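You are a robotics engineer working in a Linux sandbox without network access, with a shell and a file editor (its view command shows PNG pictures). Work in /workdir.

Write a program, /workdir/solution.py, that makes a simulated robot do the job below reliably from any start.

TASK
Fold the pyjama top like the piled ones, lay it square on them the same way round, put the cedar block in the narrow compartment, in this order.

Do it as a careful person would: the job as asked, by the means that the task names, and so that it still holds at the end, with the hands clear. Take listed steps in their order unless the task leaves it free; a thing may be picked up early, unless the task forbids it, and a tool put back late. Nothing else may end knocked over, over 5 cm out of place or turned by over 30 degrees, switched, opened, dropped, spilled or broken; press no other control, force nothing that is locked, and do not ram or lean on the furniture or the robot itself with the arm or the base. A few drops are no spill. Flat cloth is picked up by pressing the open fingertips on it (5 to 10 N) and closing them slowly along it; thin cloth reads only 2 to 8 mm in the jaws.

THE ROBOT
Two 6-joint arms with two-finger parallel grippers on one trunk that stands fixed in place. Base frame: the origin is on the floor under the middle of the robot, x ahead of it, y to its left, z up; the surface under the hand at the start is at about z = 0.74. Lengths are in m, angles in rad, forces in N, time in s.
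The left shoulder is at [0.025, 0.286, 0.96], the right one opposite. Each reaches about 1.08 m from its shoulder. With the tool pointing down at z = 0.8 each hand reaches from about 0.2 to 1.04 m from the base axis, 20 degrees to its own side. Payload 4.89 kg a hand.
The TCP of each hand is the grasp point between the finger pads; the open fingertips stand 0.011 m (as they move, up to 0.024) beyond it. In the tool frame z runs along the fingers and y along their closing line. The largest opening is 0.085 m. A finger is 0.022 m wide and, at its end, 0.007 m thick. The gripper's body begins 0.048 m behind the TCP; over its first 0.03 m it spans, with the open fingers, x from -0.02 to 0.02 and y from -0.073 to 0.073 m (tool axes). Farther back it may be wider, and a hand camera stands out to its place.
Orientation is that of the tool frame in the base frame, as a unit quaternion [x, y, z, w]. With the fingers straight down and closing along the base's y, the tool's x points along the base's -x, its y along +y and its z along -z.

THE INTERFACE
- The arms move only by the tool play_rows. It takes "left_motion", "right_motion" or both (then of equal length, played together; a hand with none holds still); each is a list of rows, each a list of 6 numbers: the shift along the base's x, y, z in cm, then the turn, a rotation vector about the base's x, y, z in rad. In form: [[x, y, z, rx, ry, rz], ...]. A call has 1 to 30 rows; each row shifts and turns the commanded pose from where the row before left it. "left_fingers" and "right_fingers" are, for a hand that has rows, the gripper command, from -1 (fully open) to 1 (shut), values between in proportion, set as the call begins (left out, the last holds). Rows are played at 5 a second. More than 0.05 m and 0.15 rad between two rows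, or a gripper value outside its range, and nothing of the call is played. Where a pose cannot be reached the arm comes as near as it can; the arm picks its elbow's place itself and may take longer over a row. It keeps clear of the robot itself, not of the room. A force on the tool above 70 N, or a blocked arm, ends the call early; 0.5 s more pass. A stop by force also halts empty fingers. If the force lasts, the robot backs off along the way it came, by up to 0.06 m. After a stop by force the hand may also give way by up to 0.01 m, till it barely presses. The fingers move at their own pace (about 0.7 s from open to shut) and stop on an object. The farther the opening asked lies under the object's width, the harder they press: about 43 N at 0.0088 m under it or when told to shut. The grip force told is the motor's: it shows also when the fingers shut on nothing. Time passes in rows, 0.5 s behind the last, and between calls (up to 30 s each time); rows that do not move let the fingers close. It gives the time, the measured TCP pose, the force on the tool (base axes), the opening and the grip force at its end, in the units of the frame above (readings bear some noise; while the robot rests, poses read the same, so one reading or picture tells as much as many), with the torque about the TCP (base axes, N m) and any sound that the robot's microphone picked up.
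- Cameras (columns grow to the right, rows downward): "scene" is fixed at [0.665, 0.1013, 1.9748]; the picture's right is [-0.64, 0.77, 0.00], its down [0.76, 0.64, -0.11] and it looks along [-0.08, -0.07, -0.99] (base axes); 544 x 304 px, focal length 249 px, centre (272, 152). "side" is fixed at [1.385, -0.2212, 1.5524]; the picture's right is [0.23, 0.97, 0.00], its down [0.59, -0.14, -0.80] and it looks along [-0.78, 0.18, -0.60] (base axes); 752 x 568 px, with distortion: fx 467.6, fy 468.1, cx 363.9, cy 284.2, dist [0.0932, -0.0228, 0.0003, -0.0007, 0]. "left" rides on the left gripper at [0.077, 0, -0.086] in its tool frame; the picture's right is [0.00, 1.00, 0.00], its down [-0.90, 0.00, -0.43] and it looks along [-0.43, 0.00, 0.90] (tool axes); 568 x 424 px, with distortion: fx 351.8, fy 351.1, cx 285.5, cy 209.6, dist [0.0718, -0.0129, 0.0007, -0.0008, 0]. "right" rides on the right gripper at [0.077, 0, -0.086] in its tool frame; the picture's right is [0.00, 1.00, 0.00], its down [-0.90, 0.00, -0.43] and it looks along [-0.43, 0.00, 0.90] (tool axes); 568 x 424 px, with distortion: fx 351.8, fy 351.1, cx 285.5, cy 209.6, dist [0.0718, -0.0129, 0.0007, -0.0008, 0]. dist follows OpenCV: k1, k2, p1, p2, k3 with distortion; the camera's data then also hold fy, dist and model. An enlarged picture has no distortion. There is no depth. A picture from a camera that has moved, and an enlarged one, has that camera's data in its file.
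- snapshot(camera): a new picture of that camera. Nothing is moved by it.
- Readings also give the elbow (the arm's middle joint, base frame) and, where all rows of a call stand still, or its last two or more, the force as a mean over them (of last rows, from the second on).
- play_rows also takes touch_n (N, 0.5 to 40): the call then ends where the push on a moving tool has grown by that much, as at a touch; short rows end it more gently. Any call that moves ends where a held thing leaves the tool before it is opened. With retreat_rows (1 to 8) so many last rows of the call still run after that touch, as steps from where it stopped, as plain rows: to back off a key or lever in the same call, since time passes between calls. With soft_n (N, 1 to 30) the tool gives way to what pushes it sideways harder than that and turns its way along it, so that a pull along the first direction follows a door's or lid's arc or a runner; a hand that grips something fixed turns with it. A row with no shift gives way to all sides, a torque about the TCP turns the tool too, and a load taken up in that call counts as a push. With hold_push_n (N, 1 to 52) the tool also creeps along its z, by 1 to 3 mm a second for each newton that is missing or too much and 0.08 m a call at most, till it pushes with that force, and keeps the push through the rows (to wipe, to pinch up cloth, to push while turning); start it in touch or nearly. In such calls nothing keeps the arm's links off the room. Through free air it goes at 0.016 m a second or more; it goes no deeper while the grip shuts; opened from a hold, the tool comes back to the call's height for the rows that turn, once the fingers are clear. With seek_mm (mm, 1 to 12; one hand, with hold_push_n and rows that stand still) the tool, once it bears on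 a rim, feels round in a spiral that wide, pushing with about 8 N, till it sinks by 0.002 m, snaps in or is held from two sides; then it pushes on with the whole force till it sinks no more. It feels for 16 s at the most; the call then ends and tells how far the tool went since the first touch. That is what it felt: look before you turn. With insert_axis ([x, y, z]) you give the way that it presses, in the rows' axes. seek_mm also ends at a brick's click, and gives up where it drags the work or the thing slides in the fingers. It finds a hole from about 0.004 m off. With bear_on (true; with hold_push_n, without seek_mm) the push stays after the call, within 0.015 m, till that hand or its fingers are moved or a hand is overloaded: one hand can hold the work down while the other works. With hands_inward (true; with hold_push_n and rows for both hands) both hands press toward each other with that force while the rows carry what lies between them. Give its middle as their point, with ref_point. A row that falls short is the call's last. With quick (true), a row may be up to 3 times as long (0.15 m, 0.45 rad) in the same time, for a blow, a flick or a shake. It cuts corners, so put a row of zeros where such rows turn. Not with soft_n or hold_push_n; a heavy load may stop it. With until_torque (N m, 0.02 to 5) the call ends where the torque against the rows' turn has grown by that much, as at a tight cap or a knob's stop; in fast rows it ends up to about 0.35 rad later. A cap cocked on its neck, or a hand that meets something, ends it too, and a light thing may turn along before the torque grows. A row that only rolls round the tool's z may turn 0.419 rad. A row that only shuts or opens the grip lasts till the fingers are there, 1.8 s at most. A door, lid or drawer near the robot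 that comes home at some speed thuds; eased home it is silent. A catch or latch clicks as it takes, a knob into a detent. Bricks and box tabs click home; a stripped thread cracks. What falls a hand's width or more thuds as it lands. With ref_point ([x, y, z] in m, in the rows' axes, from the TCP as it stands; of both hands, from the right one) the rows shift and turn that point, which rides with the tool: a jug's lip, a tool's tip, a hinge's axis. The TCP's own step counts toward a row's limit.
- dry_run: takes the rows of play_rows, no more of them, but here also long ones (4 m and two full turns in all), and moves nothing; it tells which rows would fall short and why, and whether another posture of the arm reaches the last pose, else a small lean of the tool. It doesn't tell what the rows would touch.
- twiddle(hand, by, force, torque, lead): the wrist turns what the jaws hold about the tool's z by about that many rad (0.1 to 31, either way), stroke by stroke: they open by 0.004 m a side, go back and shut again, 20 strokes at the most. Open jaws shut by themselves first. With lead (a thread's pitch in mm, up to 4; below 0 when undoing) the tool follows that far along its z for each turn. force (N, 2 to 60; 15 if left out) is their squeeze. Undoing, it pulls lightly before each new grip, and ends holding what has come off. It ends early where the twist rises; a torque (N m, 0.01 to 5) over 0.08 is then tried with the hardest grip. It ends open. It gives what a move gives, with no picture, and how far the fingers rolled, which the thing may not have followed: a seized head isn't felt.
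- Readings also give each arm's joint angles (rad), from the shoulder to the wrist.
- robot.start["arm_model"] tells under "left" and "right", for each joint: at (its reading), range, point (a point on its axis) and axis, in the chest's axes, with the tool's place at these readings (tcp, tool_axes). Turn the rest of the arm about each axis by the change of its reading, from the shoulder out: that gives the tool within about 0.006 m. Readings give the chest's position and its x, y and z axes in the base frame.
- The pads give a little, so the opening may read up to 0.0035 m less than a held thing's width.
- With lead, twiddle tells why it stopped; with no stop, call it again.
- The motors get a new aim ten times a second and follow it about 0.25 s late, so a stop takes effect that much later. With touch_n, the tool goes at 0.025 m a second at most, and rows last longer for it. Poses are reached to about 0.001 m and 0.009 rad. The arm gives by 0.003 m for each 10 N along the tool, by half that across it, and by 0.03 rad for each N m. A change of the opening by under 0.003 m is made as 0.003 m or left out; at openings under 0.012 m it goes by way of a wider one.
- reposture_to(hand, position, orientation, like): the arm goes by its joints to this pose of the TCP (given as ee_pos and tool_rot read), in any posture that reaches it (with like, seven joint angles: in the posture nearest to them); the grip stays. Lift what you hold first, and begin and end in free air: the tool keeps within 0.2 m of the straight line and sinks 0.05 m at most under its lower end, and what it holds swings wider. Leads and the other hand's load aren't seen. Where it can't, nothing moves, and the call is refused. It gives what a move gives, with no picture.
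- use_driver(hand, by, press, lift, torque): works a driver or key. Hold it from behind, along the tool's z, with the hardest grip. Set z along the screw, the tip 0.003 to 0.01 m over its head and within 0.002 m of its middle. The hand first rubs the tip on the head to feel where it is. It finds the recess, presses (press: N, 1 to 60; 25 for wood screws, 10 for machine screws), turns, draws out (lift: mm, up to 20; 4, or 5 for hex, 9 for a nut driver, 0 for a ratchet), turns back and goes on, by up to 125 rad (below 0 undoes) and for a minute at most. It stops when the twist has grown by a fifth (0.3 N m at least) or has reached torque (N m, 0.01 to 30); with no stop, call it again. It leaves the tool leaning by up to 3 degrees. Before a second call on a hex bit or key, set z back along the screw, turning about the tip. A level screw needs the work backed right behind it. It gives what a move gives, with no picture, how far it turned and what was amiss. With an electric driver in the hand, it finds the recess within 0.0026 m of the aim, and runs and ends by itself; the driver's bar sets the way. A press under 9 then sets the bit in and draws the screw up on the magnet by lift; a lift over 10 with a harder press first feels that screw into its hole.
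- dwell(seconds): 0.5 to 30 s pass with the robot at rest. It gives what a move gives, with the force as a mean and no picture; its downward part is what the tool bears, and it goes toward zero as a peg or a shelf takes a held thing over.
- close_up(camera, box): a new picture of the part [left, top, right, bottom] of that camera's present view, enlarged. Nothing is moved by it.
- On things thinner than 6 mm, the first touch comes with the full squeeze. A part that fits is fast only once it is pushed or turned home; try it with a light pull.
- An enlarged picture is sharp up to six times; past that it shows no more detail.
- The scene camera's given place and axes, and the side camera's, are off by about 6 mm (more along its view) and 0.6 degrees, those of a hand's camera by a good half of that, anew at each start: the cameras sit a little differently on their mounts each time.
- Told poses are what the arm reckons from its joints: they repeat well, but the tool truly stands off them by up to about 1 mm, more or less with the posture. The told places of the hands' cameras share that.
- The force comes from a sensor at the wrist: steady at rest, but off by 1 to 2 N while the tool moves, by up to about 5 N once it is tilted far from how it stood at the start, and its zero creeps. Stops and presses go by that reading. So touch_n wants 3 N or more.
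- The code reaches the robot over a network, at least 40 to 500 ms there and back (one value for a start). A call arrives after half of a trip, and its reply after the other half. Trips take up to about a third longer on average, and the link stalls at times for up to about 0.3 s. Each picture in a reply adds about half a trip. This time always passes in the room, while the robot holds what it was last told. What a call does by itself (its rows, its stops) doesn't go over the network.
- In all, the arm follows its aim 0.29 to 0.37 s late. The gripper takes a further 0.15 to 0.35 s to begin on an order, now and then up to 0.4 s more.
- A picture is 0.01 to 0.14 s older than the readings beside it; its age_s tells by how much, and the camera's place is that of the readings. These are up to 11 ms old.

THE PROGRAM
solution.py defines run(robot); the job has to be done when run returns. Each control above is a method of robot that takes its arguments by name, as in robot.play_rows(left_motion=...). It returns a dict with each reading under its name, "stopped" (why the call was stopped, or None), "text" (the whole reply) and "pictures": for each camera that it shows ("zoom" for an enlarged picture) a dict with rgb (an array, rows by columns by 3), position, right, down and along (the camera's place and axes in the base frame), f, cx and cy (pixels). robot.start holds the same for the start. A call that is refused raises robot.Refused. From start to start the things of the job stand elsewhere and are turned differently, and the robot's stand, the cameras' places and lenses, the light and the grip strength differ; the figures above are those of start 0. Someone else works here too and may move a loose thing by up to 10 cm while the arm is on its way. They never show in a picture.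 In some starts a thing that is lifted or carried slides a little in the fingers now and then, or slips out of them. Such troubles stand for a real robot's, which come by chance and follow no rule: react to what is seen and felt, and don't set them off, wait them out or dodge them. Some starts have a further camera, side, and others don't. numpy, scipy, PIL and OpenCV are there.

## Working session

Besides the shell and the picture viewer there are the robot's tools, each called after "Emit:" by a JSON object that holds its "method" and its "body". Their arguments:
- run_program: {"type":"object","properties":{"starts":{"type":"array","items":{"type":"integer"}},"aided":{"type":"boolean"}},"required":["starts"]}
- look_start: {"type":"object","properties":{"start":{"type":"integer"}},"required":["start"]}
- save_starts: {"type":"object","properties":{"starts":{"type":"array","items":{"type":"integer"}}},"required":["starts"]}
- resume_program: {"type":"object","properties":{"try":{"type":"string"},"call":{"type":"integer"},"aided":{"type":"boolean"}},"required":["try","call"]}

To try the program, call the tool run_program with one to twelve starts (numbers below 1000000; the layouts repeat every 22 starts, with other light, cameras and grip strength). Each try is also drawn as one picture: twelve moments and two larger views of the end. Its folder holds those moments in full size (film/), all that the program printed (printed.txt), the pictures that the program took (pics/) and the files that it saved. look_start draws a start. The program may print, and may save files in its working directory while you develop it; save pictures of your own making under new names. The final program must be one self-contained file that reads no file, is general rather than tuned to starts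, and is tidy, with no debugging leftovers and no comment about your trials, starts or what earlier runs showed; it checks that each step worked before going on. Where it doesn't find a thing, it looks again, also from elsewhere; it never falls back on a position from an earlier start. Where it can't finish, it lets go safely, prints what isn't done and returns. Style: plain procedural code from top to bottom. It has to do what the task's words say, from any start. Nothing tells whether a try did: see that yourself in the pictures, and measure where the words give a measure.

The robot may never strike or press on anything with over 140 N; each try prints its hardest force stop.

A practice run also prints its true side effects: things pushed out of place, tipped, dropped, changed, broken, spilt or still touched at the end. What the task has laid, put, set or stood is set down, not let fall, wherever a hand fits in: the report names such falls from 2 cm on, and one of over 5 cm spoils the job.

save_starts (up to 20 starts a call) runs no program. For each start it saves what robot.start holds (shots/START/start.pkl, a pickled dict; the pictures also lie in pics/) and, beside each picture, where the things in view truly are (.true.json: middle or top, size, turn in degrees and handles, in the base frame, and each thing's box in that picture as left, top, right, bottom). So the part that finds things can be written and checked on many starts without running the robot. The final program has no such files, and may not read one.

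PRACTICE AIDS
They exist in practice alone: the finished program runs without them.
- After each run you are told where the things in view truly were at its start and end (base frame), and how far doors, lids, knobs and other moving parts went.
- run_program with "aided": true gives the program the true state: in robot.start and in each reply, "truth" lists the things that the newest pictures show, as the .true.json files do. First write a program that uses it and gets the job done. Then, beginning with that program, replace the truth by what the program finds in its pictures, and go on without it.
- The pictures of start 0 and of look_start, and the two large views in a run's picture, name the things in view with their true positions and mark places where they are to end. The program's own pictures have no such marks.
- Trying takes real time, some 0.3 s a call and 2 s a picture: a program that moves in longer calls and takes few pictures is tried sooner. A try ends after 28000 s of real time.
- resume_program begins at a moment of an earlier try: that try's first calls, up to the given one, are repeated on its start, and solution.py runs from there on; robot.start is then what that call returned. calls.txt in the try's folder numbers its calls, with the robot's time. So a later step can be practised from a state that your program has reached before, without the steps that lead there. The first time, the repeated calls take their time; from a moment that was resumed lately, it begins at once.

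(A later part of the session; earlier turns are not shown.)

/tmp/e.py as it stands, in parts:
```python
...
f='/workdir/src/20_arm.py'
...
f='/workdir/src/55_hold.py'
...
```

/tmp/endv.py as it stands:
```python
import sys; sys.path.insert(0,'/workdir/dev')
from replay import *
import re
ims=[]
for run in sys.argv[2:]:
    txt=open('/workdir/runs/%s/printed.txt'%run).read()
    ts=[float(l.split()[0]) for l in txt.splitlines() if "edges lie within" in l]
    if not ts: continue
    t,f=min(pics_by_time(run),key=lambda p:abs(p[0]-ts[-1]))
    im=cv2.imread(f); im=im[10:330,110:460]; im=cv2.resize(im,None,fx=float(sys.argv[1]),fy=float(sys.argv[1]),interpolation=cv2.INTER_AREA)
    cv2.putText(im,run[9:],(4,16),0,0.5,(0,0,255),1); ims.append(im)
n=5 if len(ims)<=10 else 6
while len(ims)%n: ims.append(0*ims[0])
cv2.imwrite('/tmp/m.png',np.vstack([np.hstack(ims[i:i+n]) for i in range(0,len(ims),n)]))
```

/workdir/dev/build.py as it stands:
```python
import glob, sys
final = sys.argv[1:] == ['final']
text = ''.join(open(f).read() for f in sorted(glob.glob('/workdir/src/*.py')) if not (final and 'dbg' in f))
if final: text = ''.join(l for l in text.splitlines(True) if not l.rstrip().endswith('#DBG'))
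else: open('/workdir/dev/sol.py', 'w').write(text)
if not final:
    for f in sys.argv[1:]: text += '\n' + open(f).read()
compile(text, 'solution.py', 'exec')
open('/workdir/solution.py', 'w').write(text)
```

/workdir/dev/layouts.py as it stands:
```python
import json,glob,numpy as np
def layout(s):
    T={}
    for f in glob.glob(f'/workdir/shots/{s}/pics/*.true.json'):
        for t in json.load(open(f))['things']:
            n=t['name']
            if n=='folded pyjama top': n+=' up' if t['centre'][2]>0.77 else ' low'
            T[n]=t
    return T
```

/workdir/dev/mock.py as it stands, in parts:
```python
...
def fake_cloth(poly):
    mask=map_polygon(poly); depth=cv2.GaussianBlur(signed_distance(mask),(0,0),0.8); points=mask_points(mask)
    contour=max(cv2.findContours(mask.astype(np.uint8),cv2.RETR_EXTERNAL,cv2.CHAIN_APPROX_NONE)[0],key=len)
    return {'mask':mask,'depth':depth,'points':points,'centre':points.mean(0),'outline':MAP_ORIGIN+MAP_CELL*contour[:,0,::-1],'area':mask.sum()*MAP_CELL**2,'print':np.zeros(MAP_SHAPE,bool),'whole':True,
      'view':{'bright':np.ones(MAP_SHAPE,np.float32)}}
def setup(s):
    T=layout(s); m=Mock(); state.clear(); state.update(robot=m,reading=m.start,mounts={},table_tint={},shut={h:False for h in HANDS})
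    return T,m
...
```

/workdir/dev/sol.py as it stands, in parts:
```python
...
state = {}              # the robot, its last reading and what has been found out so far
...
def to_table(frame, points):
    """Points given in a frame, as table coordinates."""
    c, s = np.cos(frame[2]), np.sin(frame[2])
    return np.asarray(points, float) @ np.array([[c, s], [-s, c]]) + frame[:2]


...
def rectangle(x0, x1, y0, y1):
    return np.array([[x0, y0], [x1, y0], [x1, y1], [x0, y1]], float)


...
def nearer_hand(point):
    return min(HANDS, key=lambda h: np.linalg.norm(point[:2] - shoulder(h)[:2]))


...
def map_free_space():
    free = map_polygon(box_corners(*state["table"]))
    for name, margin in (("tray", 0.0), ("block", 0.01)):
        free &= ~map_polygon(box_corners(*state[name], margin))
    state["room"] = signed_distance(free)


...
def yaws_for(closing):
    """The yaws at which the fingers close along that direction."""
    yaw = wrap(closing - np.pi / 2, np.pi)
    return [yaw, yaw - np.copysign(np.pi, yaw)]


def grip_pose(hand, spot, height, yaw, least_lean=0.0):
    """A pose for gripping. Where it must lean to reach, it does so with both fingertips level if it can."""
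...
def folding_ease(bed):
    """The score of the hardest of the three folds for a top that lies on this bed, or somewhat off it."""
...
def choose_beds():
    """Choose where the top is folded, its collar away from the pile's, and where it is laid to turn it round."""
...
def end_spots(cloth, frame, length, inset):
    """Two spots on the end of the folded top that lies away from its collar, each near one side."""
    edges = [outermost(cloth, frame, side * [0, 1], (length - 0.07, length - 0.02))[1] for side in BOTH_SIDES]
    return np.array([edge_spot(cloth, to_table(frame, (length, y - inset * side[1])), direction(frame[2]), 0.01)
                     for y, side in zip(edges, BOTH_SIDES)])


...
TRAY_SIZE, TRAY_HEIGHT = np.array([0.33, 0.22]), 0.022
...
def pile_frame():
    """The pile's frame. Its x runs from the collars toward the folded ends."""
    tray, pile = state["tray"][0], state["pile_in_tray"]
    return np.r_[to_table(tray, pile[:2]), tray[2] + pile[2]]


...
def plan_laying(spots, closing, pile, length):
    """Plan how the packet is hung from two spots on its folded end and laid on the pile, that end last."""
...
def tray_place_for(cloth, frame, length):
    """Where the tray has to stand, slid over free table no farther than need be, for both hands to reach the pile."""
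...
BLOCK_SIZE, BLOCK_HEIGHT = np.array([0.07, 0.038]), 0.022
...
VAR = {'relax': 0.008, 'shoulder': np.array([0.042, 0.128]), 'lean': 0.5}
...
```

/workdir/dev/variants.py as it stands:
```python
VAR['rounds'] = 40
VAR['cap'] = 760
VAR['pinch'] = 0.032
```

```bash
cd /workdir; python3 dev/build.py; cat > dev/t_syn.py <<'E'
import sys; sys.path.insert(0,'/workdir/dev')
from mock import *
sol.dbg=sol.say=lambda *a: None
VAR['snaps']=False
rng=np.random.default_rng(int(sys.argv[1]))
for i in range(int(sys.argv[2])):
    T,m=setup(0); B=rng.random()<0.45; near=rng.choice([0.21,0.26,0.31,0.36,0.41,0.46,0.51]); ty=rng.uniform(-0.15,0.15)
    c=np.array([near+0.385,ty]); s=-1 if B else 1; a=np.pi*B+rng.uniform(-0.11,0.11)
    tray=np.r_[c+s*np.array([rng.uniform(0.12,0.2),0.355]),a]
    state['table']=(np.r_[c,np.pi/2],np.array([1.21,0.77])); state['tray']=(tray,TRAY_SIZE); state['pile_in_tray']=np.array([0.044,0,rng.uniform(-.04,.04)])
    state['block']=(np.r_[to_table(tray,(rng.uniform(-.1,.12),rng.uniform(.17,.22))),rng.uniform(0,3)],BLOCK_SIZE); map_free_space()
    out='%s near %.2f ty %5.2f tray %s'%('AB'[int(B)],near,ty,tray.round(2))
    choose_beds(); bed=state['bed']; out+=' bed %s fold %.3f'%(bed.round(2),folding_ease(bed))
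    cl=fake_cloth(to_table(bed,rectangle(0,0.22,-.09,.09))); t=time.time()
    try:
        pl=tray_place_for(cl,bed,0.22); t=time.time()-t; home=tray; state['tray']=pl,TRAY_SIZE
        sc=plan_laying(end_spots(cl,bed,0.22,0.018),bed[2],pile_frame(),0.22)[0]
        hand=nearer_hand(pl); leans=[np.linalg.norm(grip_pose(hand,to_table(f,(-0.161,0)),0.011,yaws_for(f[2])[0])[4:]) for f in (home,pl)]
        out+=' shift %s lay %.3f rim lean %.2f %.2f %.1fs'%((pl-tray)[:2].round(2),sc,*leans,t)
    except Failed as e: out+=' FAIL '+str(e)
    print(out,flush=True)
E
(python3 dev/t_syn.py 1 22 > /tmp/a.txt 2>&1 & python3 dev/t_syn.py 2 22 > /tmp/b.txt 2>&1; wait); sort /tmp/a.txt /tmp/b.txt | tr -s ' '
```

```text
A near 0.21 ty 0.06 tray [0.74 0.41 0. ] bed [0.76 0. 3.14] fold 0.034 shift [-0.14 -0.03] lay 0.034 rim lean 0.00 0.00 1.4s
A near 0.21 ty 0.12 tray [0.72 0.48 0.1 ] bed [0.76 0. 3.14] fold 0.034 shift [-0.16 -0.08] lay 0.034 rim lean 0.00 0.00 2.3s
A near 0.21 ty -0.03 tray [0.76 0.33 0.1 ] bed [ 0.76 -0.1 3.14] fold 0.034 shift [-0.12 -0.01] lay 0.034 rim lean 0.00 0.00 0.3s
A near 0.26 ty 0.10 tray [ 0.84 0.46 -0.03] bed [0.78 0. 3.14] fold 0.034 shift [-0.26 -0.05] lay 0.028 rim lean 0.00 0.00 2.0s
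A near 0.26 ty 0.10 tray [0.79 0.46 0.05] bed [0.78 0. 3.14] fold 0.034 shift [-0.24 -0.04] lay 0.027 rim lean 0.00 0.00 1.9s
A near 0.26 ty -0.07 tray [ 0.84 0.29 -0.07] bed [ 0.76 -0.12 3.14] fold 0.034 shift [-0.14 0.01] lay 0.034 rim lean 0.00 0.00 0.3s
A near 0.31 ty 0.02 tray [ 0.85 0.37 -0.08] bed [ 0.81 -0.02 3.14] fold 0.034 shift [-0.24 0.02] lay 0.030 rim lean 0.00 0.00 0.6s
A near 0.31 ty 0.06 tray [ 0.82 0.41 -0.09] bed [0.81 0. 3.14] fold 0.034 shift [-0.22 -0.01] lay 0.027 rim lean 0.00 0.00 1.4s
A near 0.31 ty 0.06 tray [ 0.86 0.41 -0.04] bed [0.81 0. 3.14] fold 0.034 shift [-0.26 -0.02] lay 0.028 rim lean 0.00 0.00 1.1s
A near 0.31 ty 0.06 tray [0.82 0.41 0. ] bed [0.81 0. 3.14] fold 0.034 shift [-0.22 -0.03] lay 0.034 rim lean 0.00 0.00 1.4s
A near 0.31 ty 0.07 tray [0.82 0.43 0.08] bed [0.81 0. 3.14] fold 0.034 shift [-0.26 -0.02] lay 0.033 rim lean 0.00 0.00 0.6s
A near 0.31 ty 0.09 tray [ 0.86 0.45 -0.03] bed [0.81 0. 3.14] fold 0.034 shift [-0.26 -0.05] lay 0.028 rim lean 0.00 0.00 2.2s
A near 0.31 ty -0.09 tray [ 0.86 0.26 -0.03] bed [ 0.8 -0.1 3.29] fold 0.034 shift [-0.14 0. ] lay 0.034 rim lean 0.00 0.00 0.3s
A near 0.36 ty 0.00 tray [0.93 0.36 0.02] bed [ 0.83 -0.02 3.14] fold 0.034 shift [-0.3 -0.01] lay 0.034 rim lean 0.00 0.00 0.3s
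A near 0.41 ty 0.00 tray [0.98 0.36 0.1 ] bed [ 0.86 -0.02 3.14] fold 0.034 shift [-0.34 -0.03] lay 0.034 rim lean 0.00 0.00 0.7s
A near 0.41 ty 0.01 tray [ 0.92 0.37 -0.05] bed [0.88 0. 3.14] fold 0.034 shift [-0.3 0.01] lay 0.031 rim lean 0.00 0.00 0.8s
A near 0.46 ty 0.04 tray [ 1. 0.4 -0.03] bed [0.93 0. 3.14] fold 0.009 shift [-0.32 -0.08] lay 0.034 rim lean 0.00 0.00 0.9s
A near 0.46 ty 0.07 tray [ 1. 0.43 -0.07] bed [0.93 0. 3.14] fold 0.009 shift [-0.32 -0.1 ] lay 0.034 rim lean 0.00 0.00 1.3s
A near 0.46 ty -0.11 tray [0.99 0.25 0.1 ] bed [ 0.91 -0.12 3.14] fold 0.015 shift [-0.26 -0.03] lay 0.034 rim lean 0.00 0.00 0.5s
A near 0.46 ty -0.14 tray [1. 0.22 0.01] bed [ 0.91 -0.15 3.14] fold 0.034 shift [-0.26 -0. ] lay 0.034 rim lean 0.00 0.00 0.8s
A near 0.51 ty 0.09 tray [ 1.02 0.45 -0.07] bed [ 0.99 -0.07 3.29] fold -0.036 shift [-0.32 -0.16] lay 0.034 rim lean 0.00 0.00 0.8s
A near 0.51 ty 0.10 tray [1.07 0.45 0.08] bed [0.98 0.08 2.99] fold -0.025 FAIL both hands cannot reach the pile
A near 0.51 ty -0.06 tray [1.06 0.29 0.06] bed [ 0.99 -0.07 3.29] fold -0.036 shift [-0.36 -0.02] lay 0.034 rim lean 0.00 0.00 0.4s
A near 0.51 ty -0.07 tray [1.05 0.28 0.03] bed [ 0.99 -0.1 3.29] fold -0.034 shift [-0.34 -0.01] lay 0.034 rim lean 0.00 0.00 0.5s
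A near 0.51 ty -0.10 tray [ 1.09 0.25 -0. ] bed [ 0.98 -0.1 3.29] fold -0.024 shift [-0.36 0. ] lay 0.034 rim lean 0.00 0.00 0.5s
B near 0.21 ty 0.09 tray [ 0.43 -0.26 3.05] bed [ 0.34 0.15 -0.3 ] fold 0.009 shift [ 0.06 -0.01] lay 0.034 rim lean 0.00 0.00 0.4s
B near 0.21 ty -0.04 tray [ 0.47 -0.4 3.15] bed [ 0.34 0.03 -0.15] fold 0.033 shift [0.06 0. ] lay 0.031 rim lean 0.00 0.00 1.1s
B near 0.26 ty -0.01 tray [ 0.45 -0.37 3.18] bed [ 0.38 0.05 -0.15] fold 0.015 shift [0.1 0. ] lay 0.031 rim lean 0.00 0.00 1.8s
B near 0.26 ty -0.01 tray [ 0.52 -0.37 3.21] bed [ 0.38 0.05 -0.15] fold 0.015 shift [0.06 0. ] lay 0.030 rim lean 0.00 0.00 0.8s
B near 0.26 ty -0.15 tray [ 0.47 -0.5 3.17] bed [ 0.38 0.03 -0.15] fold 0.025 shift [0.1 0.12] lay 0.030 rim lean 0.00 0.00 14.1s
B near 0.31 ty 0.07 tray [ 0.56 -0.28 3.13] bed [ 0.4 0.1 -0.3] fold -0.003 shift [0. 0.] lay 0.034 rim lean 0.00 0.00 0.1s
B near 0.31 ty -0.12 tray [ 0.53 -0.48 3.13] bed [ 0.41 0.08 -0.15] fold -0.015 shift [0.06 0.06] lay 0.029 rim lean 0.00 0.00 7.9s
B near 0.36 ty 0.10 tray [ 0.62 -0.26 3.06] bed [ 0.44 0.13 -0.3 ] fold -0.041 shift [0. 0.] lay 0.034 rim lean 0.00 0.00 0.1s
B near 0.41 ty 0.06 tray [ 0.67 -0.3 3.15] bed [ 0.46 0.08 -0.15] fold -0.053 shift [0. 0.] lay 0.034 rim lean 0.00 0.00 0.1s
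B near 0.41 ty -0.03 tray [ 0.6 -0.39 3.16] bed [0.45 0. 0. ] fold -0.052 shift [0. 0.] lay 0.034 rim lean 0.00 0.00 0.2s
B near 0.41 ty -0.06 tray [ 0.6 -0.42 3.17] bed [0.45 0. 0. ] fold -0.052 shift [0. 0.] lay 0.031 rim lean 0.00 0.00 0.2s
B near 0.41 ty -0.06 tray [ 0.63 -0.41 3.1 ] bed [0.45 0. 0. ] fold -0.052 shift [0. 0.] lay 0.034 rim lean 0.00 0.00 0.2s
B near 0.41 ty -0.07 tray [ 0.62 -0.43 3.2 ] bed [0.45 0. 0. ] fold -0.052 shift [0. 0.03] lay 0.034 rim lean 0.00 0.00 0.8s
B near 0.46 ty -0.02 tray [ 0.67 -0.38 3.05] bed [0.5 0. 0. ] fold -0.061 shift [-0.02 0.03] lay 0.034 rim lean 0.00 0.00 3.6s
B near 0.46 ty -0.10 tray [ 0.7 -0.46 3.11] bed [0.5 0. 0. ] fold -0.061 shift [-0.06 0.06] lay 0.034 rim lean 0.00 0.00 6.4s
B near 0.51 ty 0.08 tray [ 0.75 -0.28 3.15] bed [ 0.56 0.1 -0.15] fold -1.000 shift [0. 0.] lay 0.034 rim lean 0.00 0.00 0.2s
B near 0.51 ty 0.10 tray [ 0.73 -0.25 3.14] bed [ 0.56 0.13 -0.15] fold -1.000 shift [0. 0.] lay 0.034 rim lean 0.00 0.00 0.1s
B near 0.51 ty -0.07 tray [ 0.75 -0.43 3.2 ] bed [0.55 0. 0. ] fold -0.117 shift [-0.06 0.09] lay 0.034 rim lean 0.00 0.00 4.4s
B near 0.51 ty -0.10 tray [ 0.77 -0.45 3.16] bed [0.55 0. 0. ] fold -0.117 shift [-0.06 0.15] lay 0.034 rim lean 0.00 0.00 4.0s
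```

```bash
cd /workdir; python3 dev/t_fuzz.py 5 20 11 2>&1 | tail -8; python3 dev/build.py final; grep -n "dbg\|VAR\|dump(\|show(\|dsnap\|hs(" solution.py | grep -v "paths(" | head; awk 'length>120' solution.py; python3 -m pyflakes solution.py 2>&1 | head; wc -l solution.py; cp solution.py /tmp/final_b.py
```

```text
                                                        ~~~~~~~~~^^^^^^^^^^^^^^^^^^^^^^^^^^^^^
  File "/workdir/dev/sol.py", line 1344, in end_spots
    edges = [outermost(cloth, frame, side * [0, 1], (length - 0.07, length - 0.02))[1] for side in BOTH_SIDES]
             ~~~~~~~~~^^^^^^^^^^^^^^^^^^^^^^^^^^^^^^^^^^^^^^^^^^^^^^^^^^^^^^^^^^^^^
  File "/workdir/dev/sol.py", line 767, in outermost
    outline = to_frame(frame, cloth["outline"])
                              ~~~~~^^^^^^^^^^^
IndexError: only integers, slices (`:`), ellipsis (`...`), numpy.newaxis (`None`) and integer or boolean arrays are valid indices
1329:def side_widths(cloth, frame, length):
1355:        widths = side_widths(cloth, frame, LENGTH)[:side + 1]
python3.13: No module named pyflakes
1795 solution.py
```

```bash
cd /workdir; cat dev/t_fuzz.py
```

```text
import sys; sys.path.insert(0,'/workdir/dev')
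from mock import *
import collections
VAR['snaps']=False
said=[]
sol.dbg=lambda *a: None; sol.say=lambda t: said.append(t)
rng=np.random.default_rng(int(sys.argv[1]))
class Faulty(Mock):
    rows=0; at=1e9; lose=(); events=[]
    def play_rows(s,**k):
        n=max(len(k.get(h+'_motion',())) for h in HANDS)
        for h in HANDS:
            if h+'_fingers' in k and k[h+'_fingers']<0.99 and 0.0007<s.r[h+'_grip_width']<0.006:
                s.events.append((room_under(h),measured_pose(h)[2]-TABLE_Z))
        lost={h:s.r[h+'_grip_width']==0 and k.get(h+'_fingers',1)>0.99 for h in HANDS}
        if s.rows+n>s.at:
            m=int(s.at-s.rows)+1; s.at=1e9
            r=Mock.play_rows(s,**{a:(v[:m] if a.endswith('motion') else v) for a,v in k.items()})
            for h in s.lose:
                if s.r[h+'_grip_width']<0.006: s.r[h+'_grip_width']=0.0
            return dict(s.r,stopped='slip')
        s.rows+=n; Mock.play_rows(s,**k)
        for h in HANDS:
            if lost[h]: s.r[h+'_grip_width']=0.0
            elif s.r[h+'_grip_width']==0.003: s.r[h+'_grip_width']=0.004
        return dict(s.r)
count=collections.Counter()
for s in map(int,sys.argv[2:]):
    T,m=scene(s); choose_beds(); bed=state['bed']; cb=state['cross_bed']; home=state['tray']
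    flat=fake_cloth(to_table(bed,OUTLINE)); pre=np.r_[to_table(bed,(-SMOOTHING,0)),bed[2]]
    spots=to_table(bed,[0.215,0.068]*BOTH_SIDES); pl=tray_place_for(spots,bed[2],0.225)
    def lay(): state['tray']=pl,TRAY_SIZE; map_free_space(); lay_packet(fake_cloth(to_table(bed,rectangle(0,0.225,-.087,.087))),bed,0.225)
    def anyframe(): 
        a=rng.uniform(-np.pi,np.pi); return np.r_[to_table(bed,(0.2,0))+rng.normal(0,0.04,2)-0.21*direction(a),a]
    def sh():
        f=anyframe(); spread_by_shoulders(fake_cloth(to_table(f,OUTLINE)),f,to_table(f,SHOULDER*BOTH_SIDES))
    def hem():
        f=anyframe(); spread_by_hem(fake_cloth(to_table(f,OUTLINE)),to_table(f,HEM_CORNER*BOTH_SIDES))
    def ends():
        f=anyframe(); c=fake_cloth(to_table(f,rectangle(-0.02,0.45,-0.05,0.05))); spread_between_ends(c,farthest_ends(c))
    def draw():
        f=anyframe(); c=fake_cloth(to_table(f,rectangle(-0.02,0.45,-0.05,0.05))); draw_out(c,farthest_ends(c)[0])
    steps={'sh':sh,'hem':hem,'ends':ends,'draw':draw,'lay':lay,'lay2':lay,'fold':lambda: fold_over(plan_side_fold(bed,CUFF,HEM_CORNER),0)}
    for name,f in list(steps.items())*2:
        m=Faulty(); m.events=[]; state.update(robot=m,reading=m.start,shut={h:False for h in HANDS},tray=home); map_free_space(); said.clear()
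        m.at=rng.uniform(25,85); m.lose=[(),('left',),('right',),HANDS][rng.integers(4)]
        try: f(); why='ok'
        except Failed as e: why=str(e)
        m.at=1e9; count[name,why]+=1
        try:
            put_down(); travel({h:pose((0.3,0.3*SIDE[h]),0.46) for h in HANDS},{h:OPEN for h in HANDS})
        except Failed as e: print(s,name,why,m.lose,'STUCK',e,[measured_pose(h).round(2) for h in HANDS],flush=True)
        bad=[e for e in m.events if why!='ok' and (e[0]<0.05 or e[1]>0.06)]
        if said or bad: print(s,name,why,m.lose,said,np.round(bad,2).tolist(),flush=True)
print(sorted(count.items()))
```

```bash
cd /workdir; sed -i 's/pl=tray_place_for(spots,bed\[2\],0.225)/pl=tray_place_for(fake_cloth(to_table(bed,rectangle(0,0.225,-.087,.087))),bed,0.225)/' dev/t_fuzz.py; (python3 dev/t_fuzz.py 5 20 11 > /tmp/a.txt 2>&1 & python3 dev/t_fuzz.py 6 21 18 > /tmp/b.txt 2>&1; wait); cut -c1-420 /tmp/a.txt /tmp/b.txt; cmp solution.py /tmp/final_b.py
```

```text
11 ends ok ('right',) ['slip'] []
[(('draw', 'ok'), 3), (('draw', 'slip'), 1), (('ends', 'ok'), 2), (('ends', 'slip'), 2), (('fold', 'ok'), 3), (('fold', 'slip'), 1), (('hem', 'ok'), 1), (('hem', 'slip'), 3), (('lay', 'slip'), 4), (('lay2', 'slip'), 4), (('sh', 'ok'), 3), (('sh', 'slip'), 1)]
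21 lay ok ('left',) ['slip'] []
[(('draw', 'ok'), 1), (('draw', 'slip'), 3), (('ends', 'ok'), 3), (('ends', 'slip'), 1), (('fold', 'ok'), 2), (('fold', 'slip'), 2), (('hem', 'ok'), 1), (('hem', 'slip'), 2), (('hem', 'the two spots cannot be held at once'), 1), (('lay', 'ok'), 1), (('lay', 'slip'), 3), (('lay2', 'ok'), 2), (('lay2', 'slip'), 2), (('sh', 'ok'), 1), (('sh', 'slip'), 3)]
```

Emit:
{"method": "run_program", "body": {"starts": [42,43,129,121,128,111,112,113,116,119,123,124]}}

```text
start 42: the program ran to its end; ended at 722 s after 312 calls; force stops 0; side effects: none; picture: runs/030_start42/film.png
truly, at the start (base frame, m): yellow pyjama top middle [0.812, -0.466, 0.775], its own corners (two of the hem, then the upper outer ends) [[0.879, -0.495, 0.742], [0.825, -0.473, 0.741], [0.809, -0.367, 0.745], [0.847, -0.547, 0.741]], the middle of its top edge [0.729, -0.409, 0.742], 19% lying open; cedar block middle [0.931, 0.582, 0.751], turned -46.0 degrees; narrow compartment top [0.85, 0.373, 0.746], turned 94.0 degrees
truly, at the end (base frame, m): yellow pyjama top middle [1.018, 0.381, 0.8], its own corners (two of the hem, then the upper outer ends) [[0.941, 0.312, 0.794], [0.931, 0.407, 0.799], [0.991, 0.361, 0.803], [0.96, 0.41, 0.805]], the middle of its top edge [0.901, 0.38, 0.789], 30% lying open; cedar block middle [0.839, 0.375, 0.757], turned -86.0 degrees; narrow compartment top [0.844, 0.373, 0.746], turned 94.0 degrees
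  18.0 s  left camera: 375 points agree on its mount
  18.0 s  right camera: 132 points agree on its mount
  78.6 s  spread the top (draw), since its collar does not show
 110.8 s  spread the top (draw), since its collar does not show
 142.2 s  spread the top (draw), since its collar does not show
 172.8 s  spread the top (draw), since its collar does not show
 204.7 s  spread the top (draw), since its collar does not show
 241.6 s  spread the top (draw), since its collar does not show
 270.1 s  spread the top (ends), since its collar does not show
 298.6 s  spread the top (shoulders), since its front is up
 322.9 s  once more: the fingers hold no cloth
 365.5 s  spread the top (draw), since its collar does not show
 399.6 s  spread the top (ends), since its collar does not show
 437.1 s  spread the top (shoulders), since it is not drawn out
 467.9 s  spread the top (shoulders), since it is not drawn out
 489.2 s  spread the top (smooth), since it is off its bed
 492.7 s  folding one side in
 526.0 s  folding the other side in
 550.7 s  folding the hem up
 583.6 s  sliding the tray within reach of both hands
 624.7 s  laying the top on the pile
 658.6 s  the top's edges lie within 11 mm of the pile's, its collar 11 mm off the middle, and 8 mm stick out
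 658.6 s  pushing the tray back
 722.0 s  the hands are at rest

start 43: the program ran to its end; ended at 389 s after 185 calls; force stops 0; side effects: none; picture: runs/030_start43/film.png
truly, at the start (base frame, m): yellow pyjama top middle [0.821, -0.473, 0.775], its own corners (two of the hem, then the upper outer ends) [[0.893, -0.46, 0.742], [0.837, -0.471, 0.741], [0.763, -0.393, 0.745], [0.896, -0.521, 0.741]], the middle of its top edge [0.721, -0.473, 0.742], 18% lying open; cedar block middle [0.888, 0.561, 0.751], turned -40.0 degrees; narrow compartment top [0.844, 0.388, 0.746], turned 86.0 degrees
truly, at the end (base frame, m): yellow pyjama top middle [1.025, 0.373, 0.8], its own corners (two of the hem, then the upper outer ends) [[0.938, 0.332, 0.799], [0.974, 0.466, 0.794], [0.961, 0.336, 0.796], [0.98, 0.413, 0.806]], the middle of its top edge [0.903, 0.369, 0.789], 30% lying open; cedar block middle [0.836, 0.39, 0.757], turned -94.0 degrees; narrow compartment top [0.839, 0.388, 0.746], turned 86.0 degrees
  17.3 s  left camera: 342 points agree on its mount
  17.3 s  right camera: 146 points agree on its mount
  57.3 s  spread the top (draw), since its collar does not show
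  88.1 s  spread the top (draw), since its collar does not show
 117.2 s  spread the top (ends), since its collar does not show
 145.9 s  spread the top (shoulders), since it is not drawn out
 171.4 s  spread the top (smooth), since it is off its bed
 174.8 s  folding one side in
 202.8 s  folding the other side in
 225.8 s  folding the hem up
 253.8 s  sliding the tray within reach of both hands
 294.4 s  laying the top on the pile
 326.8 s  the top's edges lie within 17 mm of the pile's, its collar 8 mm off the middle, and 3 mm stick out
 326.8 s  pushing the tray back
 388.4 s  the hands are at rest

start 129: the program ran to its end; ended at 1378 s after 638 calls; force stops 0; side effects: none; picture: runs/030_start129/film.png
truly, at the start (base frame, m): yellow pyjama top middle [0.913, 0.532, 0.775], its own corners (two of the hem, then the upper outer ends) [[0.841, 0.525, 0.742], [0.898, 0.533, 0.741], [0.964, 0.448, 0.745], [0.842, 0.586, 0.741]], the middle of its top edge [1.013, 0.525, 0.742], 19% lying open; cedar block middle [0.708, -0.509, 0.751], turned 178.0 degrees; narrow compartment top [0.805, -0.319, 0.746], turned -86.0 degrees; folded pyjama top middle [0.637, -0.329, 0.777], turned -84.0 degrees; folded pyjama top middle [0.651, -0.333, 0.756], turned -87.0 degrees; linen tray middle [0.681, -0.329, 0.751], turned -86.0 degrees
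truly, at the end (base frame, m): yellow pyjama top middle [0.617, -0.313, 0.801], its own corners (two of the hem, then the upper outer ends) [[0.713, -0.26, 0.798], [0.725, -0.343, 0.795], [0.639, -0.324, 0.8], [0.626, -0.277, 0.797]], the middle of its top edge [0.724, -0.308, 0.792], 27% lying open; cedar block middle [0.803, -0.318, 0.757], turned -89.0 degrees; narrow compartment top [0.8, -0.319, 0.746], turned -89.0 degrees
ince its collar does not show
 125.8 s  spread the top (ends), since its collar does not show
 153.0 s  spread the top (shoulders), since its front is up
 186.7 s  spread the top (shoulders), since its collar does not show
 218.4 s  spread the top (hem), since its collar does not show
 248.2 s  spread the top (shoulders), since its front is up
 279.6 s  spread the top (shoulders), since its front is up
 301.8 s  spread the top (smooth), since its collar does not show
 333.2 s  spread the top (hem), since its collar does not show
 363.8 s  spread the top (shoulders), since a sleeve is not spread
 388.9 s  spread the top (smooth), since its collar does not show
 392.3 s  folding one side in
 425.5 s  folding the other side in
 449.4 s  folding the hem up
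 487.4 s  laying the top on the pile
 520.2 s  the top's edges lie within 26 mm of the pile's, its collar 9 mm off the middle, and 10 mm stick out
 520.2 s  not yet: the top on the pile stands out
 535.5 s  fetching the top from the tray
 601.4 s  spread the top (draw), since its collar does not show
 631.5 s  spread the top (draw), since its collar does not show
 662.2 s  spread the top (ends), since its collar does not show
 692.4 s  spread the top (shoulders), since its front is up
 720.2 s  spread the top (shoulders), since its front is up
 751.8 s  spread the top (hem), since its collar does not show
 782.1 s  spread the top (shoulders), since its collar is curled
 806.5 s  spread the top (smooth), since its collar does not show
 809.8 s  folding one side in
 830.5 s  folding the other side in
 899.7 s  not yet: the fingers hold no cloth
 915.0 s  fetching the top from the tray
 988.2 s  spread the top (draw), since its collar does not show
1017.7 s  spread the top (draw), since its collar does not show
1046.3 s  spread the top (ends), since its collar does not show
1076.6 s  spread the top (shoulders), since it is not drawn out
1105.7 s  spread the top (hem), since its collar does not show
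1134.9 s  spread the top (shoulders), since its front is up
1163.4 s  spread the top (shoulders), since its front is up
1189.2 s  spread the top (smooth), since its collar does not show
1221.2 s  spread the top (hem), since its collar does not show
1224.5 s  folding one side in
1251.9 s  folding the other side in
1277.8 s  folding the hem up
1315.8 s  laying the top on the pile
1348.9 s  the top's edges lie within 10 mm of the pile's, its collar 2 mm off the middle, and 4 mm stick out
1378.2 s  the hands are at rest

start 121: the program ran to its end; ended at 987 s after 458 calls; force stops 0; side effects: none; picture: runs/030_start121/film.png
truly, at the start (base frame, m): yellow pyjama top middle [0.676, 0.383, 0.775], its own corners (two of the hem, then the upper outer ends) [[0.604, 0.394, 0.742], [0.661, 0.387, 0.741], [0.705, 0.289, 0.745], [0.621, 0.453, 0.741]], the middle of its top edge [0.771, 0.351, 0.742], 19% lying open; cedar block middle [0.412, -0.663, 0.751], turned 157.0 degrees; narrow compartment top [0.555, -0.489, 0.746], turned -94.0 degrees
truly, at the end (base frame, m): yellow pyjama top middle [0.389, -0.463, 0.8], its own corners (two of the hem, then the upper outer ends) [[0.475, -0.425, 0.797], [0.469, -0.523, 0.798], [0.44, -0.42, 0.803], [0.456, -0.455, 0.804]], the middle of its top edge [0.504, -0.478, 0.787], 29% lying open; cedar block middle [0.562, -0.481, 0.757], turned -95.0 degrees; narrow compartment top [0.56, -0.482, 0.746], turned -95.0 degrees; folded pyjama top middle [0.39, -0.463, 0.777], turned -94.0 degrees; folded pyjama top middle [0.403, -0.476, 0.756], turned -97.0 degrees; linen tray middle [0.436, -0.47, 0.751], turned -95.0 degrees
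  18.1 s  left camera: 129 points agree on its mount
  18.1 s  right camera: 264 points agree on its mount
  54.0 s  spread the top (draw), since its collar does not show
  87.3 s  spread the top (draw), since its collar does not show
 120.0 s  spread the top (ends), since its collar does not show
 148.2 s  spread the top (shoulders), since it is not drawn out
 177.3 s  spread the top (shoulders), since its collar does not show
 199.2 s  spread the top (smooth), since it is off its bed
 202.4 s  folding one side in
 229.2 s  folding the other side in
 254.6 s  folding the hem up
 282.1 s  sliding the tray within reach of both hands
 319.1 s  laying the top on the pile
 352.5 s  the top's edges lie within 30 mm of the pile's, its collar 9 mm off the middle, and 11 mm stick out
 352.5 s  not yet: the top on the pile stands out
 369.2 s  fetching the top from the tray
 411.6 s  pushing the tray back
 468.1 s  spread the top (draw), since its collar does not show
 498.0 s  spread the top (draw), since its collar does not show
 530.1 s  spread the top (ends), since its collar does not show
 561.6 s  spread the top (hem), since its collar does not show
 595.5 s  spread the top (draw), since its collar does not show
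 627.9 s  spread the top (ends), since its collar does not show
 660.9 s  spread the top (hem), since its collar does not show
 697.9 s  spread the top (shoulders), since a sleeve is not spread
 719.5 s  spread the top (smooth), since a sleeve is not spread
 760.5 s  spread the top (shoulders), since a sleeve is not spread
 782.6 s  spread the top (smooth), since a sleeve is not spread
 786.1 s  folding one side in
 811.5 s  folding the other side in
 833.3 s  folding the hem up
 862.6 s  sliding the tray within reach of both hands
 897.7 s  laying the top on the pile
 930.9 s  the top's edges lie within 15 mm of the pile's, its collar 11 mm off the middle, and 8 mm stick out
 930.9 s  pushing the tray back
 986.5 s  the hands are at rest

start 128: the program ran to its end; ended at 393 s after 193 calls; force stops 0; side effects: none; picture: runs/030_start128/film.png
truly, at the start (base frame, m): yellow pyjama top middle [0.693, 0.375, 0.775], its own corners (two of the hem, then the upper outer ends) [[0.624, 0.397, 0.742], [0.679, 0.381, 0.741], [0.706, 0.277, 0.745], [0.65, 0.453, 0.741]], the middle of its top edge [0.782, 0.328, 0.742], 19% lying open; cedar block middle [0.48, -0.673, 0.751], turned -16.0 degrees; narrow compartment top [0.565, -0.49, 0.746], turned -91.0 degrees; folded pyjama top middle [0.397, -0.484, 0.777], turned -90.0 degrees; folded pyjama top middle [0.407, -0.492, 0.756], turned -92.0 degrees; linen tray middle [0.441, -0.488, 0.751], turned -91.0 degrees
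truly, at the end (base frame, m): yellow pyjama top middle [0.384, -0.494, 0.8], its own corners (two of the hem, then the upper outer ends) [[0.469, -0.449, 0.798], [0.464, -0.561, 0.795], [0.416, -0.452, 0.796], [0.419, -0.523, 0.798]], the middle of its top edge [0.504, -0.498, 0.789], 29% lying open; cedar block middle [0.564, -0.489, 0.757], turned 90.0 degrees; narrow compartment top [0.563, -0.489, 0.746], turned -90.0 degrees; folded pyjama top middle [0.395, -0.487, 0.777], turned -88.0 degrees; folded pyjama top middle [0.406, -0.494, 0.756], turned -91.0 degrees; linen tray middle [0.439, -0.49, 0.751], turned -90.0 degrees
  17.0 s  left camera: 180 points agree on its mount
  17.0 s  right camera: 181 points agree on its mount
  50.7 s  spread the top (draw), since its collar does not show
  79.6 s  spread the top (draw), since its collar does not show
 105.9 s  spread the top (ends), since its collar does not show
 135.9 s  spread the top (hem), since its collar does not show
 166.9 s  spread the top (shoulders), since it is not drawn out
 192.1 s  spread the top (smooth), since it is off its bed
 195.3 s  folding one side in
 220.2 s  folding the other side in
 241.0 s  folding the hem up
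 268.2 s  sliding the tray within reach of both hands
 308.7 s  laying the top on the pile
 339.6 s  the top's edges lie within 12 mm of the pile's, its collar 20 mm off the middle, and 6 mm stick out
 339.6 s  pushing the tray back
 392.8 s  the hands are at rest

start 111: the program ran to its end; ended at 357 s after 180 calls; force stops 0; side effects: none; picture: runs/030_start111/film.png
truly, at the start (base frame, m): yellow pyjama top middle [0.632, -0.548, 0.775], its own corners (two of the hem, then the upper outer ends) [[0.704, -0.542, 0.742], [0.647, -0.548, 0.741], [0.582, -0.462, 0.745], [0.701, -0.603, 0.741]], the middle of its top edge [0.532, -0.538, 0.742], 19% lying open; cedar block middle [0.78, 0.496, 0.751], turned -72.0 degrees; narrow compartment top [0.707, 0.287, 0.746], turned 87.0 degrees; linen tray middle [0.831, 0.281, 0.751], turned 87.0 degrees
truly, at the end (base frame, m): yellow pyjama top middle [0.886, 0.278, 0.8], its own corners (two of the hem, then the upper outer ends) [[0.803, 0.221, 0.795], [0.813, 0.326, 0.795], [0.841, 0.238, 0.795], [0.85, 0.31, 0.801]], the middle of its top edge [0.768, 0.282, 0.789], 29% lying open; cedar block middle [0.704, 0.288, 0.757], turned -92.0 degrees; narrow compartment top [0.705, 0.287, 0.746], turned 87.0 degrees
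  16.9 s  left camera: 176 points agree on its mount
  16.9 s  right camera: 131 points agree on its mount
  51.4 s  spread the top (draw), since its collar does not show
  83.4 s  spread the top (draw), since its collar does not show
 113.2 s  spread the top (ends), since its collar does not show
 144.6 s  spread the top (shoulders), since its front is up
 169.6 s  spread the top (smooth), since it is off its bed
 172.9 s  folding one side in
 194.2 s  folding the other side in
 215.2 s  folding the hem up
 243.6 s  sliding the tray within reach of both hands
 273.9 s  laying the top on the pile
 307.7 s  the top's edges lie within 7 mm of the pile's, its collar 0 mm off the middle, and 5 mm stick out
 307.7 s  pushing the tray back
 356.7 s  the hands are at rest

start 112: the program ran to its end; ended at 582 s after 300 calls; force stops 0; side effects: none; picture: runs/030_start112/film.png
truly, at the start (base frame, m): yellow pyjama top middle [0.629, -0.488, 0.775], its own corners (two of the hem, then the upper outer ends) [[0.7, -0.474, 0.742], [0.644, -0.486, 0.741], [0.57, -0.409, 0.745], [0.705, -0.535, 0.741]], the middle of its top edge [0.529, -0.49, 0.742], 18% lying open; cedar block middle [0.869, 0.548, 0.751], turned -152.0 degrees; narrow compartment top [0.649, 0.322, 0.746], turned 96.0 degrees; folded pyjama top middle [0.817, 0.337, 0.777], turned 98.0 degrees; linen tray middle [0.773, 0.336, 0.751], turned 96.0 degrees; folded pyjama top middle [0.803, 0.339, 0.756], turned 95.0 degrees
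truly, at the end (base frame, m): yellow pyjama top middle [0.826, 0.34, 0.799], its own corners (two of the hem, then the upper outer ends) [[0.747, 0.293, 0.796], [0.74, 0.379, 0.797], [0.784, 0.281, 0.8], [0.781, 0.379, 0.801]], the middle of its top edge [0.711, 0.332, 0.789], 28% lying open; cedar block middle [0.648, 0.323, 0.757], turned -84.0 degrees; narrow compartment top [0.649, 0.322, 0.746], turned 96.0 degrees
  16.7 s  left camera: 199 points agree on its mount
  16.7 s  right camera: 188 points agree on its mount
  55.3 s  spread the top (draw), since its collar does not show
  85.1 s  spread the top (draw), since its collar does not show
 111.3 s  spread the top (ends), since its collar does not show
 142.1 s  spread the top (hem), since its collar does not show
 175.1 s  spread the top (draw), since its collar does not show
 203.8 s  spread the top (ends), since its collar does not show
 229.2 s  spread the top (shoulders), since its front is up
 259.0 s  spread the top (shoulders), since its collar does not show
 286.3 s  spread the top (hem), since its collar does not show
 318.9 s  spread the top (shoulders), since its front is up
 347.4 s  spread the top (shoulders), since it is not drawn out
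 369.5 s  spread the top (smooth), since it is off its bed
 374.3 s  folding one side in
 396.2 s  folding the other side in
 441.7 s  folding the hem up
 469.3 s  sliding the tray within reach of both hands
 497.0 s  laying the top on the pile
 529.0 s  the top's edges lie within 5 mm of the pile's, its collar 9 mm off the middle, and 4 mm stick out
 529.0 s  pushing the tray back
 581.8 s  the hands are at rest

start 113: the program ran to its end; ended at 863 s after 397 calls; force stops 0; side effects: none; picture: runs/030_start113/film.png
truly, at the start (base frame, m): yellow pyjama top middle [0.624, -0.555, 0.775], its own corners (two of the hem, then the upper outer ends) [[0.694, -0.571, 0.742], [0.638, -0.56, 0.741], [0.601, -0.459, 0.745], [0.674, -0.629, 0.741]], the middle of its top edge [0.53, -0.517, 0.742], 19% lying open; cedar block middle [0.718, 0.519, 0.751], turned 102.0 degrees; narrow compartment top [0.603, 0.305, 0.746], turned 84.0 degrees; folded pyjama top middle [0.77, 0.286, 0.777], turned 86.0 degrees; linen tray middle [0.727, 0.293, 0.751], turned 84.0 degrees; folded pyjama top middle [0.761, 0.298, 0.756], turned 83.0 degrees
truly, at the end (base frame, m): yellow pyjama top middle [0.778, 0.286, 0.8], its own corners (two of the hem, then the upper outer ends) [[0.693, 0.249, 0.794], [0.699, 0.352, 0.795], [0.714, 0.239, 0.798], [0.742, 0.323, 0.807]], the middle of its top edge [0.664, 0.294, 0.789], 28% lying open; cedar block middle [0.601, 0.309, 0.757], turned 84.0 degrees; narrow compartment top [0.601, 0.306, 0.746], turned 84.0 degrees
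  21.6 s  left camera: 299 points agree on its mount
  21.6 s  right camera: 83 points agree on its mount
  63.0 s  spread the top (draw), since its collar does not show
 100.5 s  spread the top (draw), since its collar does not show
 130.2 s  spread the top (ends), since its collar does not show
 159.5 s  spread the top (shoulders), since its front is up
 187.2 s  spread the top (smooth), since its collar does not show
 221.3 s  spread the top (hem), since its collar does not show
 254.6 s  spread the top (shoulders), since a sleeve is not spread
 283.4 s  spread the top (smooth), since its collar is curled
 286.9 s  folding one side in
 311.0 s  folding the other side in
 340.7 s  folding the hem up
 370.6 s  not yet: the folded top is not of the piled ones' size
 413.5 s  spread the top (draw), since its collar does not show
 446.2 s  spread the top (draw), since its collar does not show
 475.0 s  spread the top (ends), since its collar does not show
 508.2 s  spread the top (shoulders), since it is not drawn out
 557.9 s  spread the top (shoulders), since its collar does not show
 583.7 s  spread the top (smooth), since it is not drawn out
 614.0 s  spread the top (shoulders), since a sleeve is not spread
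 643.8 s  spread the top (smooth), since it is off its bed
 647.4 s  folding one side in
 675.7 s  folding the other side in
 701.5 s  folding the hem up
 731.1 s  sliding the tray within reach of both hands
 759.9 s  laying the top on the pile
 811.2 s  the top's edges lie within 8 mm of the pile's, its collar 5 mm off the middle, and 9 mm stick out
 811.2 s  pushing the tray back
 862.6 s  the hands are at rest

start 116: the program ran to its end; ended at 405 s after 189 calls; force stops 0; side effects: none; picture: runs/030_start116/film.png
truly, at the start (base frame, m): yellow pyjama top middle [0.663, -0.431, 0.775], its own corners (two of the hem, then the upper outer ends) [[0.735, -0.431, 0.742], [0.677, -0.433, 0.741], [0.62, -0.342, 0.745], [0.727, -0.492, 0.741]], the middle of its top edge [0.563, -0.413, 0.742], 19% lying open; cedar block middle [0.879, 0.585, 0.751], turned -122.0 degrees; narrow compartment top [0.746, 0.394, 0.746], turned 84.0 degrees
truly, at the end (base frame, m): yellow pyjama top middle [0.923, 0.378, 0.799], its own corners (two of the hem, then the upper outer ends) [[0.818, 0.319, 0.79], [0.846, 0.422, 0.795], [0.862, 0.344, 0.794], [0.896, 0.427, 0.807]], the middle of its top edge [0.803, 0.384, 0.789], 29% lying open; cedar block middle [0.746, 0.397, 0.757], turned -95.0 degrees; narrow compartment top [0.746, 0.395, 0.746], turned 84.0 degrees
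  17.8 s  left camera: 368 points agree on its mount
  17.8 s  right camera: 119 points agree on its mount
  56.8 s  spread the top (draw), since its collar does not show
  93.9 s  spread the top (draw), since its collar does not show
 125.4 s  spread the top (ends), since its collar does not show
 154.1 s  spread the top (shoulders), since it is not drawn out
 176.4 s  spread the top (smooth), since its collar is curled
 179.9 s  folding one side in
 212.1 s  folding the other side in
 240.2 s  folding the hem up
 270.1 s  sliding the tray within reach of both hands
 308.1 s  laying the top on the pile
 343.9 s  the top's edges lie within 13 mm of the pile's, its collar 3 mm off the middle, and 8 mm stick out
 343.9 s  pushing the tray back
 404.7 s  the hands are at rest

start 119: the program ran to its end; ended at 573 s after 249 calls; force stops 0; side effects: none; picture: runs/030_start119/film.png
truly, at the start (base frame, m): yellow pyjama top middle [0.616, -0.599, 0.775], its own corners (two of the hem, then the upper outer ends) [[0.688, -0.592, 0.742], [0.631, -0.599, 0.741], [0.564, -0.515, 0.745], [0.687, -0.653, 0.741]], the middle of its top edge [0.516, -0.592, 0.742], 19% lying open; cedar block middle [0.721, 0.424, 0.751], turned 148.0 degrees; narrow compartment top [0.616, 0.248, 0.746], turned 86.0 degrees; folded pyjama top middle [0.783, 0.233, 0.777], turned 87.0 degrees; linen tray middle [0.74, 0.239, 0.751], turned 86.0 degrees; folded pyjama top middle [0.773, 0.244, 0.756], turned 85.0 degrees
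truly, at the end (base frame, m): yellow pyjama top middle [0.8, 0.232, 0.8], its own corners (two of the hem, then the upper outer ends) [[0.71, 0.191, 0.79], [0.706, 0.33, 0.801], [0.768, 0.19, 0.796], [0.772, 0.253, 0.803]], the middle of its top edge [0.684, 0.238, 0.789], 29% lying open; cedar block middle [0.615, 0.249, 0.757], turned 86.0 degrees; narrow compartment top [0.616, 0.248, 0.746], turned 86.0 degrees
  23.2 s  left camera: 215 points agree on its mount
  23.2 s  right camera: 207 points agree on its mount
  66.2 s  spread the top (draw), since its collar does not show
 103.0 s  spread the top (draw), since its collar does not show
 142.7 s  spread the top (ends), since its collar does not show
 178.1 s  spread the top (hem), since its collar does not show
 213.4 s  spread the top (shoulders), since it is not drawn out
 248.0 s  spread the top (smooth), since its collar does not show
 285.4 s  spread the top (shoulders), since its collar is curled
 317.0 s  spread the top (smooth), since its collar is curled
 355.9 s  spread the top (shoulders), since its collar is curled
 386.4 s  spread the top (smooth), since it is off its bed
 392.6 s  folding one side in
 428.2 s  folding the other side in
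 455.5 s  folding the hem up
 502.1 s  laying the top on the pile
 537.8 s  the top's edges lie within 14 mm of the pile's, its collar 0 mm off the middle, and 8 mm stick out
 572.4 s  the hands are at rest

start 123: the program ran to its end; ended at 423 s after 221 calls; force stops 0; side effects: none; picture: runs/030_start123/film.png
truly, at the start (base frame, m): yellow pyjama top middle [0.676, -0.509, 0.775], its own corners (two of the hem, then the upper outer ends) [[0.748, -0.498, 0.742], [0.691, -0.508, 0.741], [0.62, -0.428, 0.745], [0.749, -0.559, 0.741]], the middle of its top edge [0.575, -0.507, 0.742], 19% lying open; cedar block middle [0.855, 0.533, 0.751], turned 10.0 degrees; narrow compartment top [0.694, 0.347, 0.746], turned 87.0 degrees
truly, at the end (base frame, m): yellow pyjama top middle [0.877, 0.336, 0.8], its own corners (two of the hem, then the upper outer ends) [[0.785, 0.278, 0.798], [0.8, 0.413, 0.795], [0.826, 0.292, 0.796], [0.845, 0.348, 0.802]], the middle of its top edge [0.76, 0.338, 0.789], 30% lying open; cedar block middle [0.697, 0.348, 0.757], turned 87.0 degrees; narrow compartment top [0.697, 0.347, 0.746], turned 87.0 degrees
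  14.8 s  left camera: 237 points agree on its mount
  14.8 s  right camera: 161 points agree on its mount
  47.6 s  spread the top (draw), since its collar does not show
  81.0 s  spread the top (draw), since its collar does not show
 111.5 s  spread the top (ends), since its collar does not show
 138.6 s  spread the top (shoulders), since its front is up
 162.8 s  spread the top (smooth), since a sleeve is not spread
 193.8 s  spread the top (shoulders), since a sleeve is not spread
 216.2 s  spread the top (smooth), since it is off its bed
 219.5 s  folding one side in
 245.0 s  folding the other side in
 267.6 s  folding the hem up
 299.3 s  sliding the tray within reach of both hands
 331.2 s  laying the top on the pile
 369.1 s  the top's edges lie within 12 mm of the pile's, its collar 6 mm off the middle, and 9 mm stick out
 369.1 s  pushing the tray back
 422.9 s  the hands are at rest

start 124: the program ran to its end; ended at 441 s after 208 calls; force stops 0; side effects: none; picture: runs/030_start124/film.png
truly, at the start (base frame, m): yellow pyjama top middle [0.682, -0.467, 0.775], its own corners (two of the hem, then the upper outer ends) [[0.749, -0.44, 0.742], [0.696, -0.463, 0.741], [0.608, -0.401, 0.745], [0.765, -0.499, 0.741]], the middle of its top edge [0.583, -0.489, 0.742], 19% lying open; cedar block middle [0.909, 0.545, 0.751], turned -159.0 degrees; narrow compartment top [0.732, 0.378, 0.746], turned 90.0 degrees; linen tray middle [0.856, 0.378, 0.751], turned 90.0 degrees; folded pyjama top middle [0.9, 0.375, 0.777], turned 91.0 degrees; folded pyjama top middle [0.889, 0.383, 0.756], turned 89.0 degrees
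truly, at the end (base frame, m): yellow pyjama top middle [0.91, 0.379, 0.801], its own corners (two of the hem, then the upper outer ends) [[0.817, 0.339, 0.794], [0.853, 0.44, 0.801], [0.869, 0.336, 0.801], [0.861, 0.421, 0.81]], the middle of its top edge [0.79, 0.387, 0.789], 29% lying open; cedar block middle [0.732, 0.377, 0.757], turned -90.0 degrees; narrow compartment top [0.732, 0.378, 0.746], turned 90.0 degrees
  16.8 s  left camera: 265 points agree on its mount
  16.8 s  right camera: 127 points agree on its mount
  55.4 s  spread the top (draw), since its collar does not show
  90.0 s  spread the top (draw), since its collar does not show
 121.7 s  spread the top (ends), since its collar does not show
 153.3 s  spread the top (shoulders), since it is not drawn out
 178.6 s  spread the top (smooth), since its collar is curled
 206.7 s  spread the top (shoulders), since its collar is curled
 231.9 s  spread the top (smooth), since its collar does not show
 235.5 s  folding one side in
 261.8 s  folding the other side in
 282.9 s  folding the hem up
 314.6 s  sliding the tray within reach of both hands
 351.0 s  laying the top on the pile
 382.7 s  the top's edges lie within 14 mm of the pile's, its collar 17 mm off the middle, and 6 mm stick out
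 382.7 s  pushing the tray back
 441.3 s  the hands are at rest
```

```bash
cd /workdir; python3 /tmp/endv.py 0.75 $(for s in 42 43 129 121 128 111 112 113 116 119 123 124; do echo 030_start$s; done)
```

```text
(no output)
```

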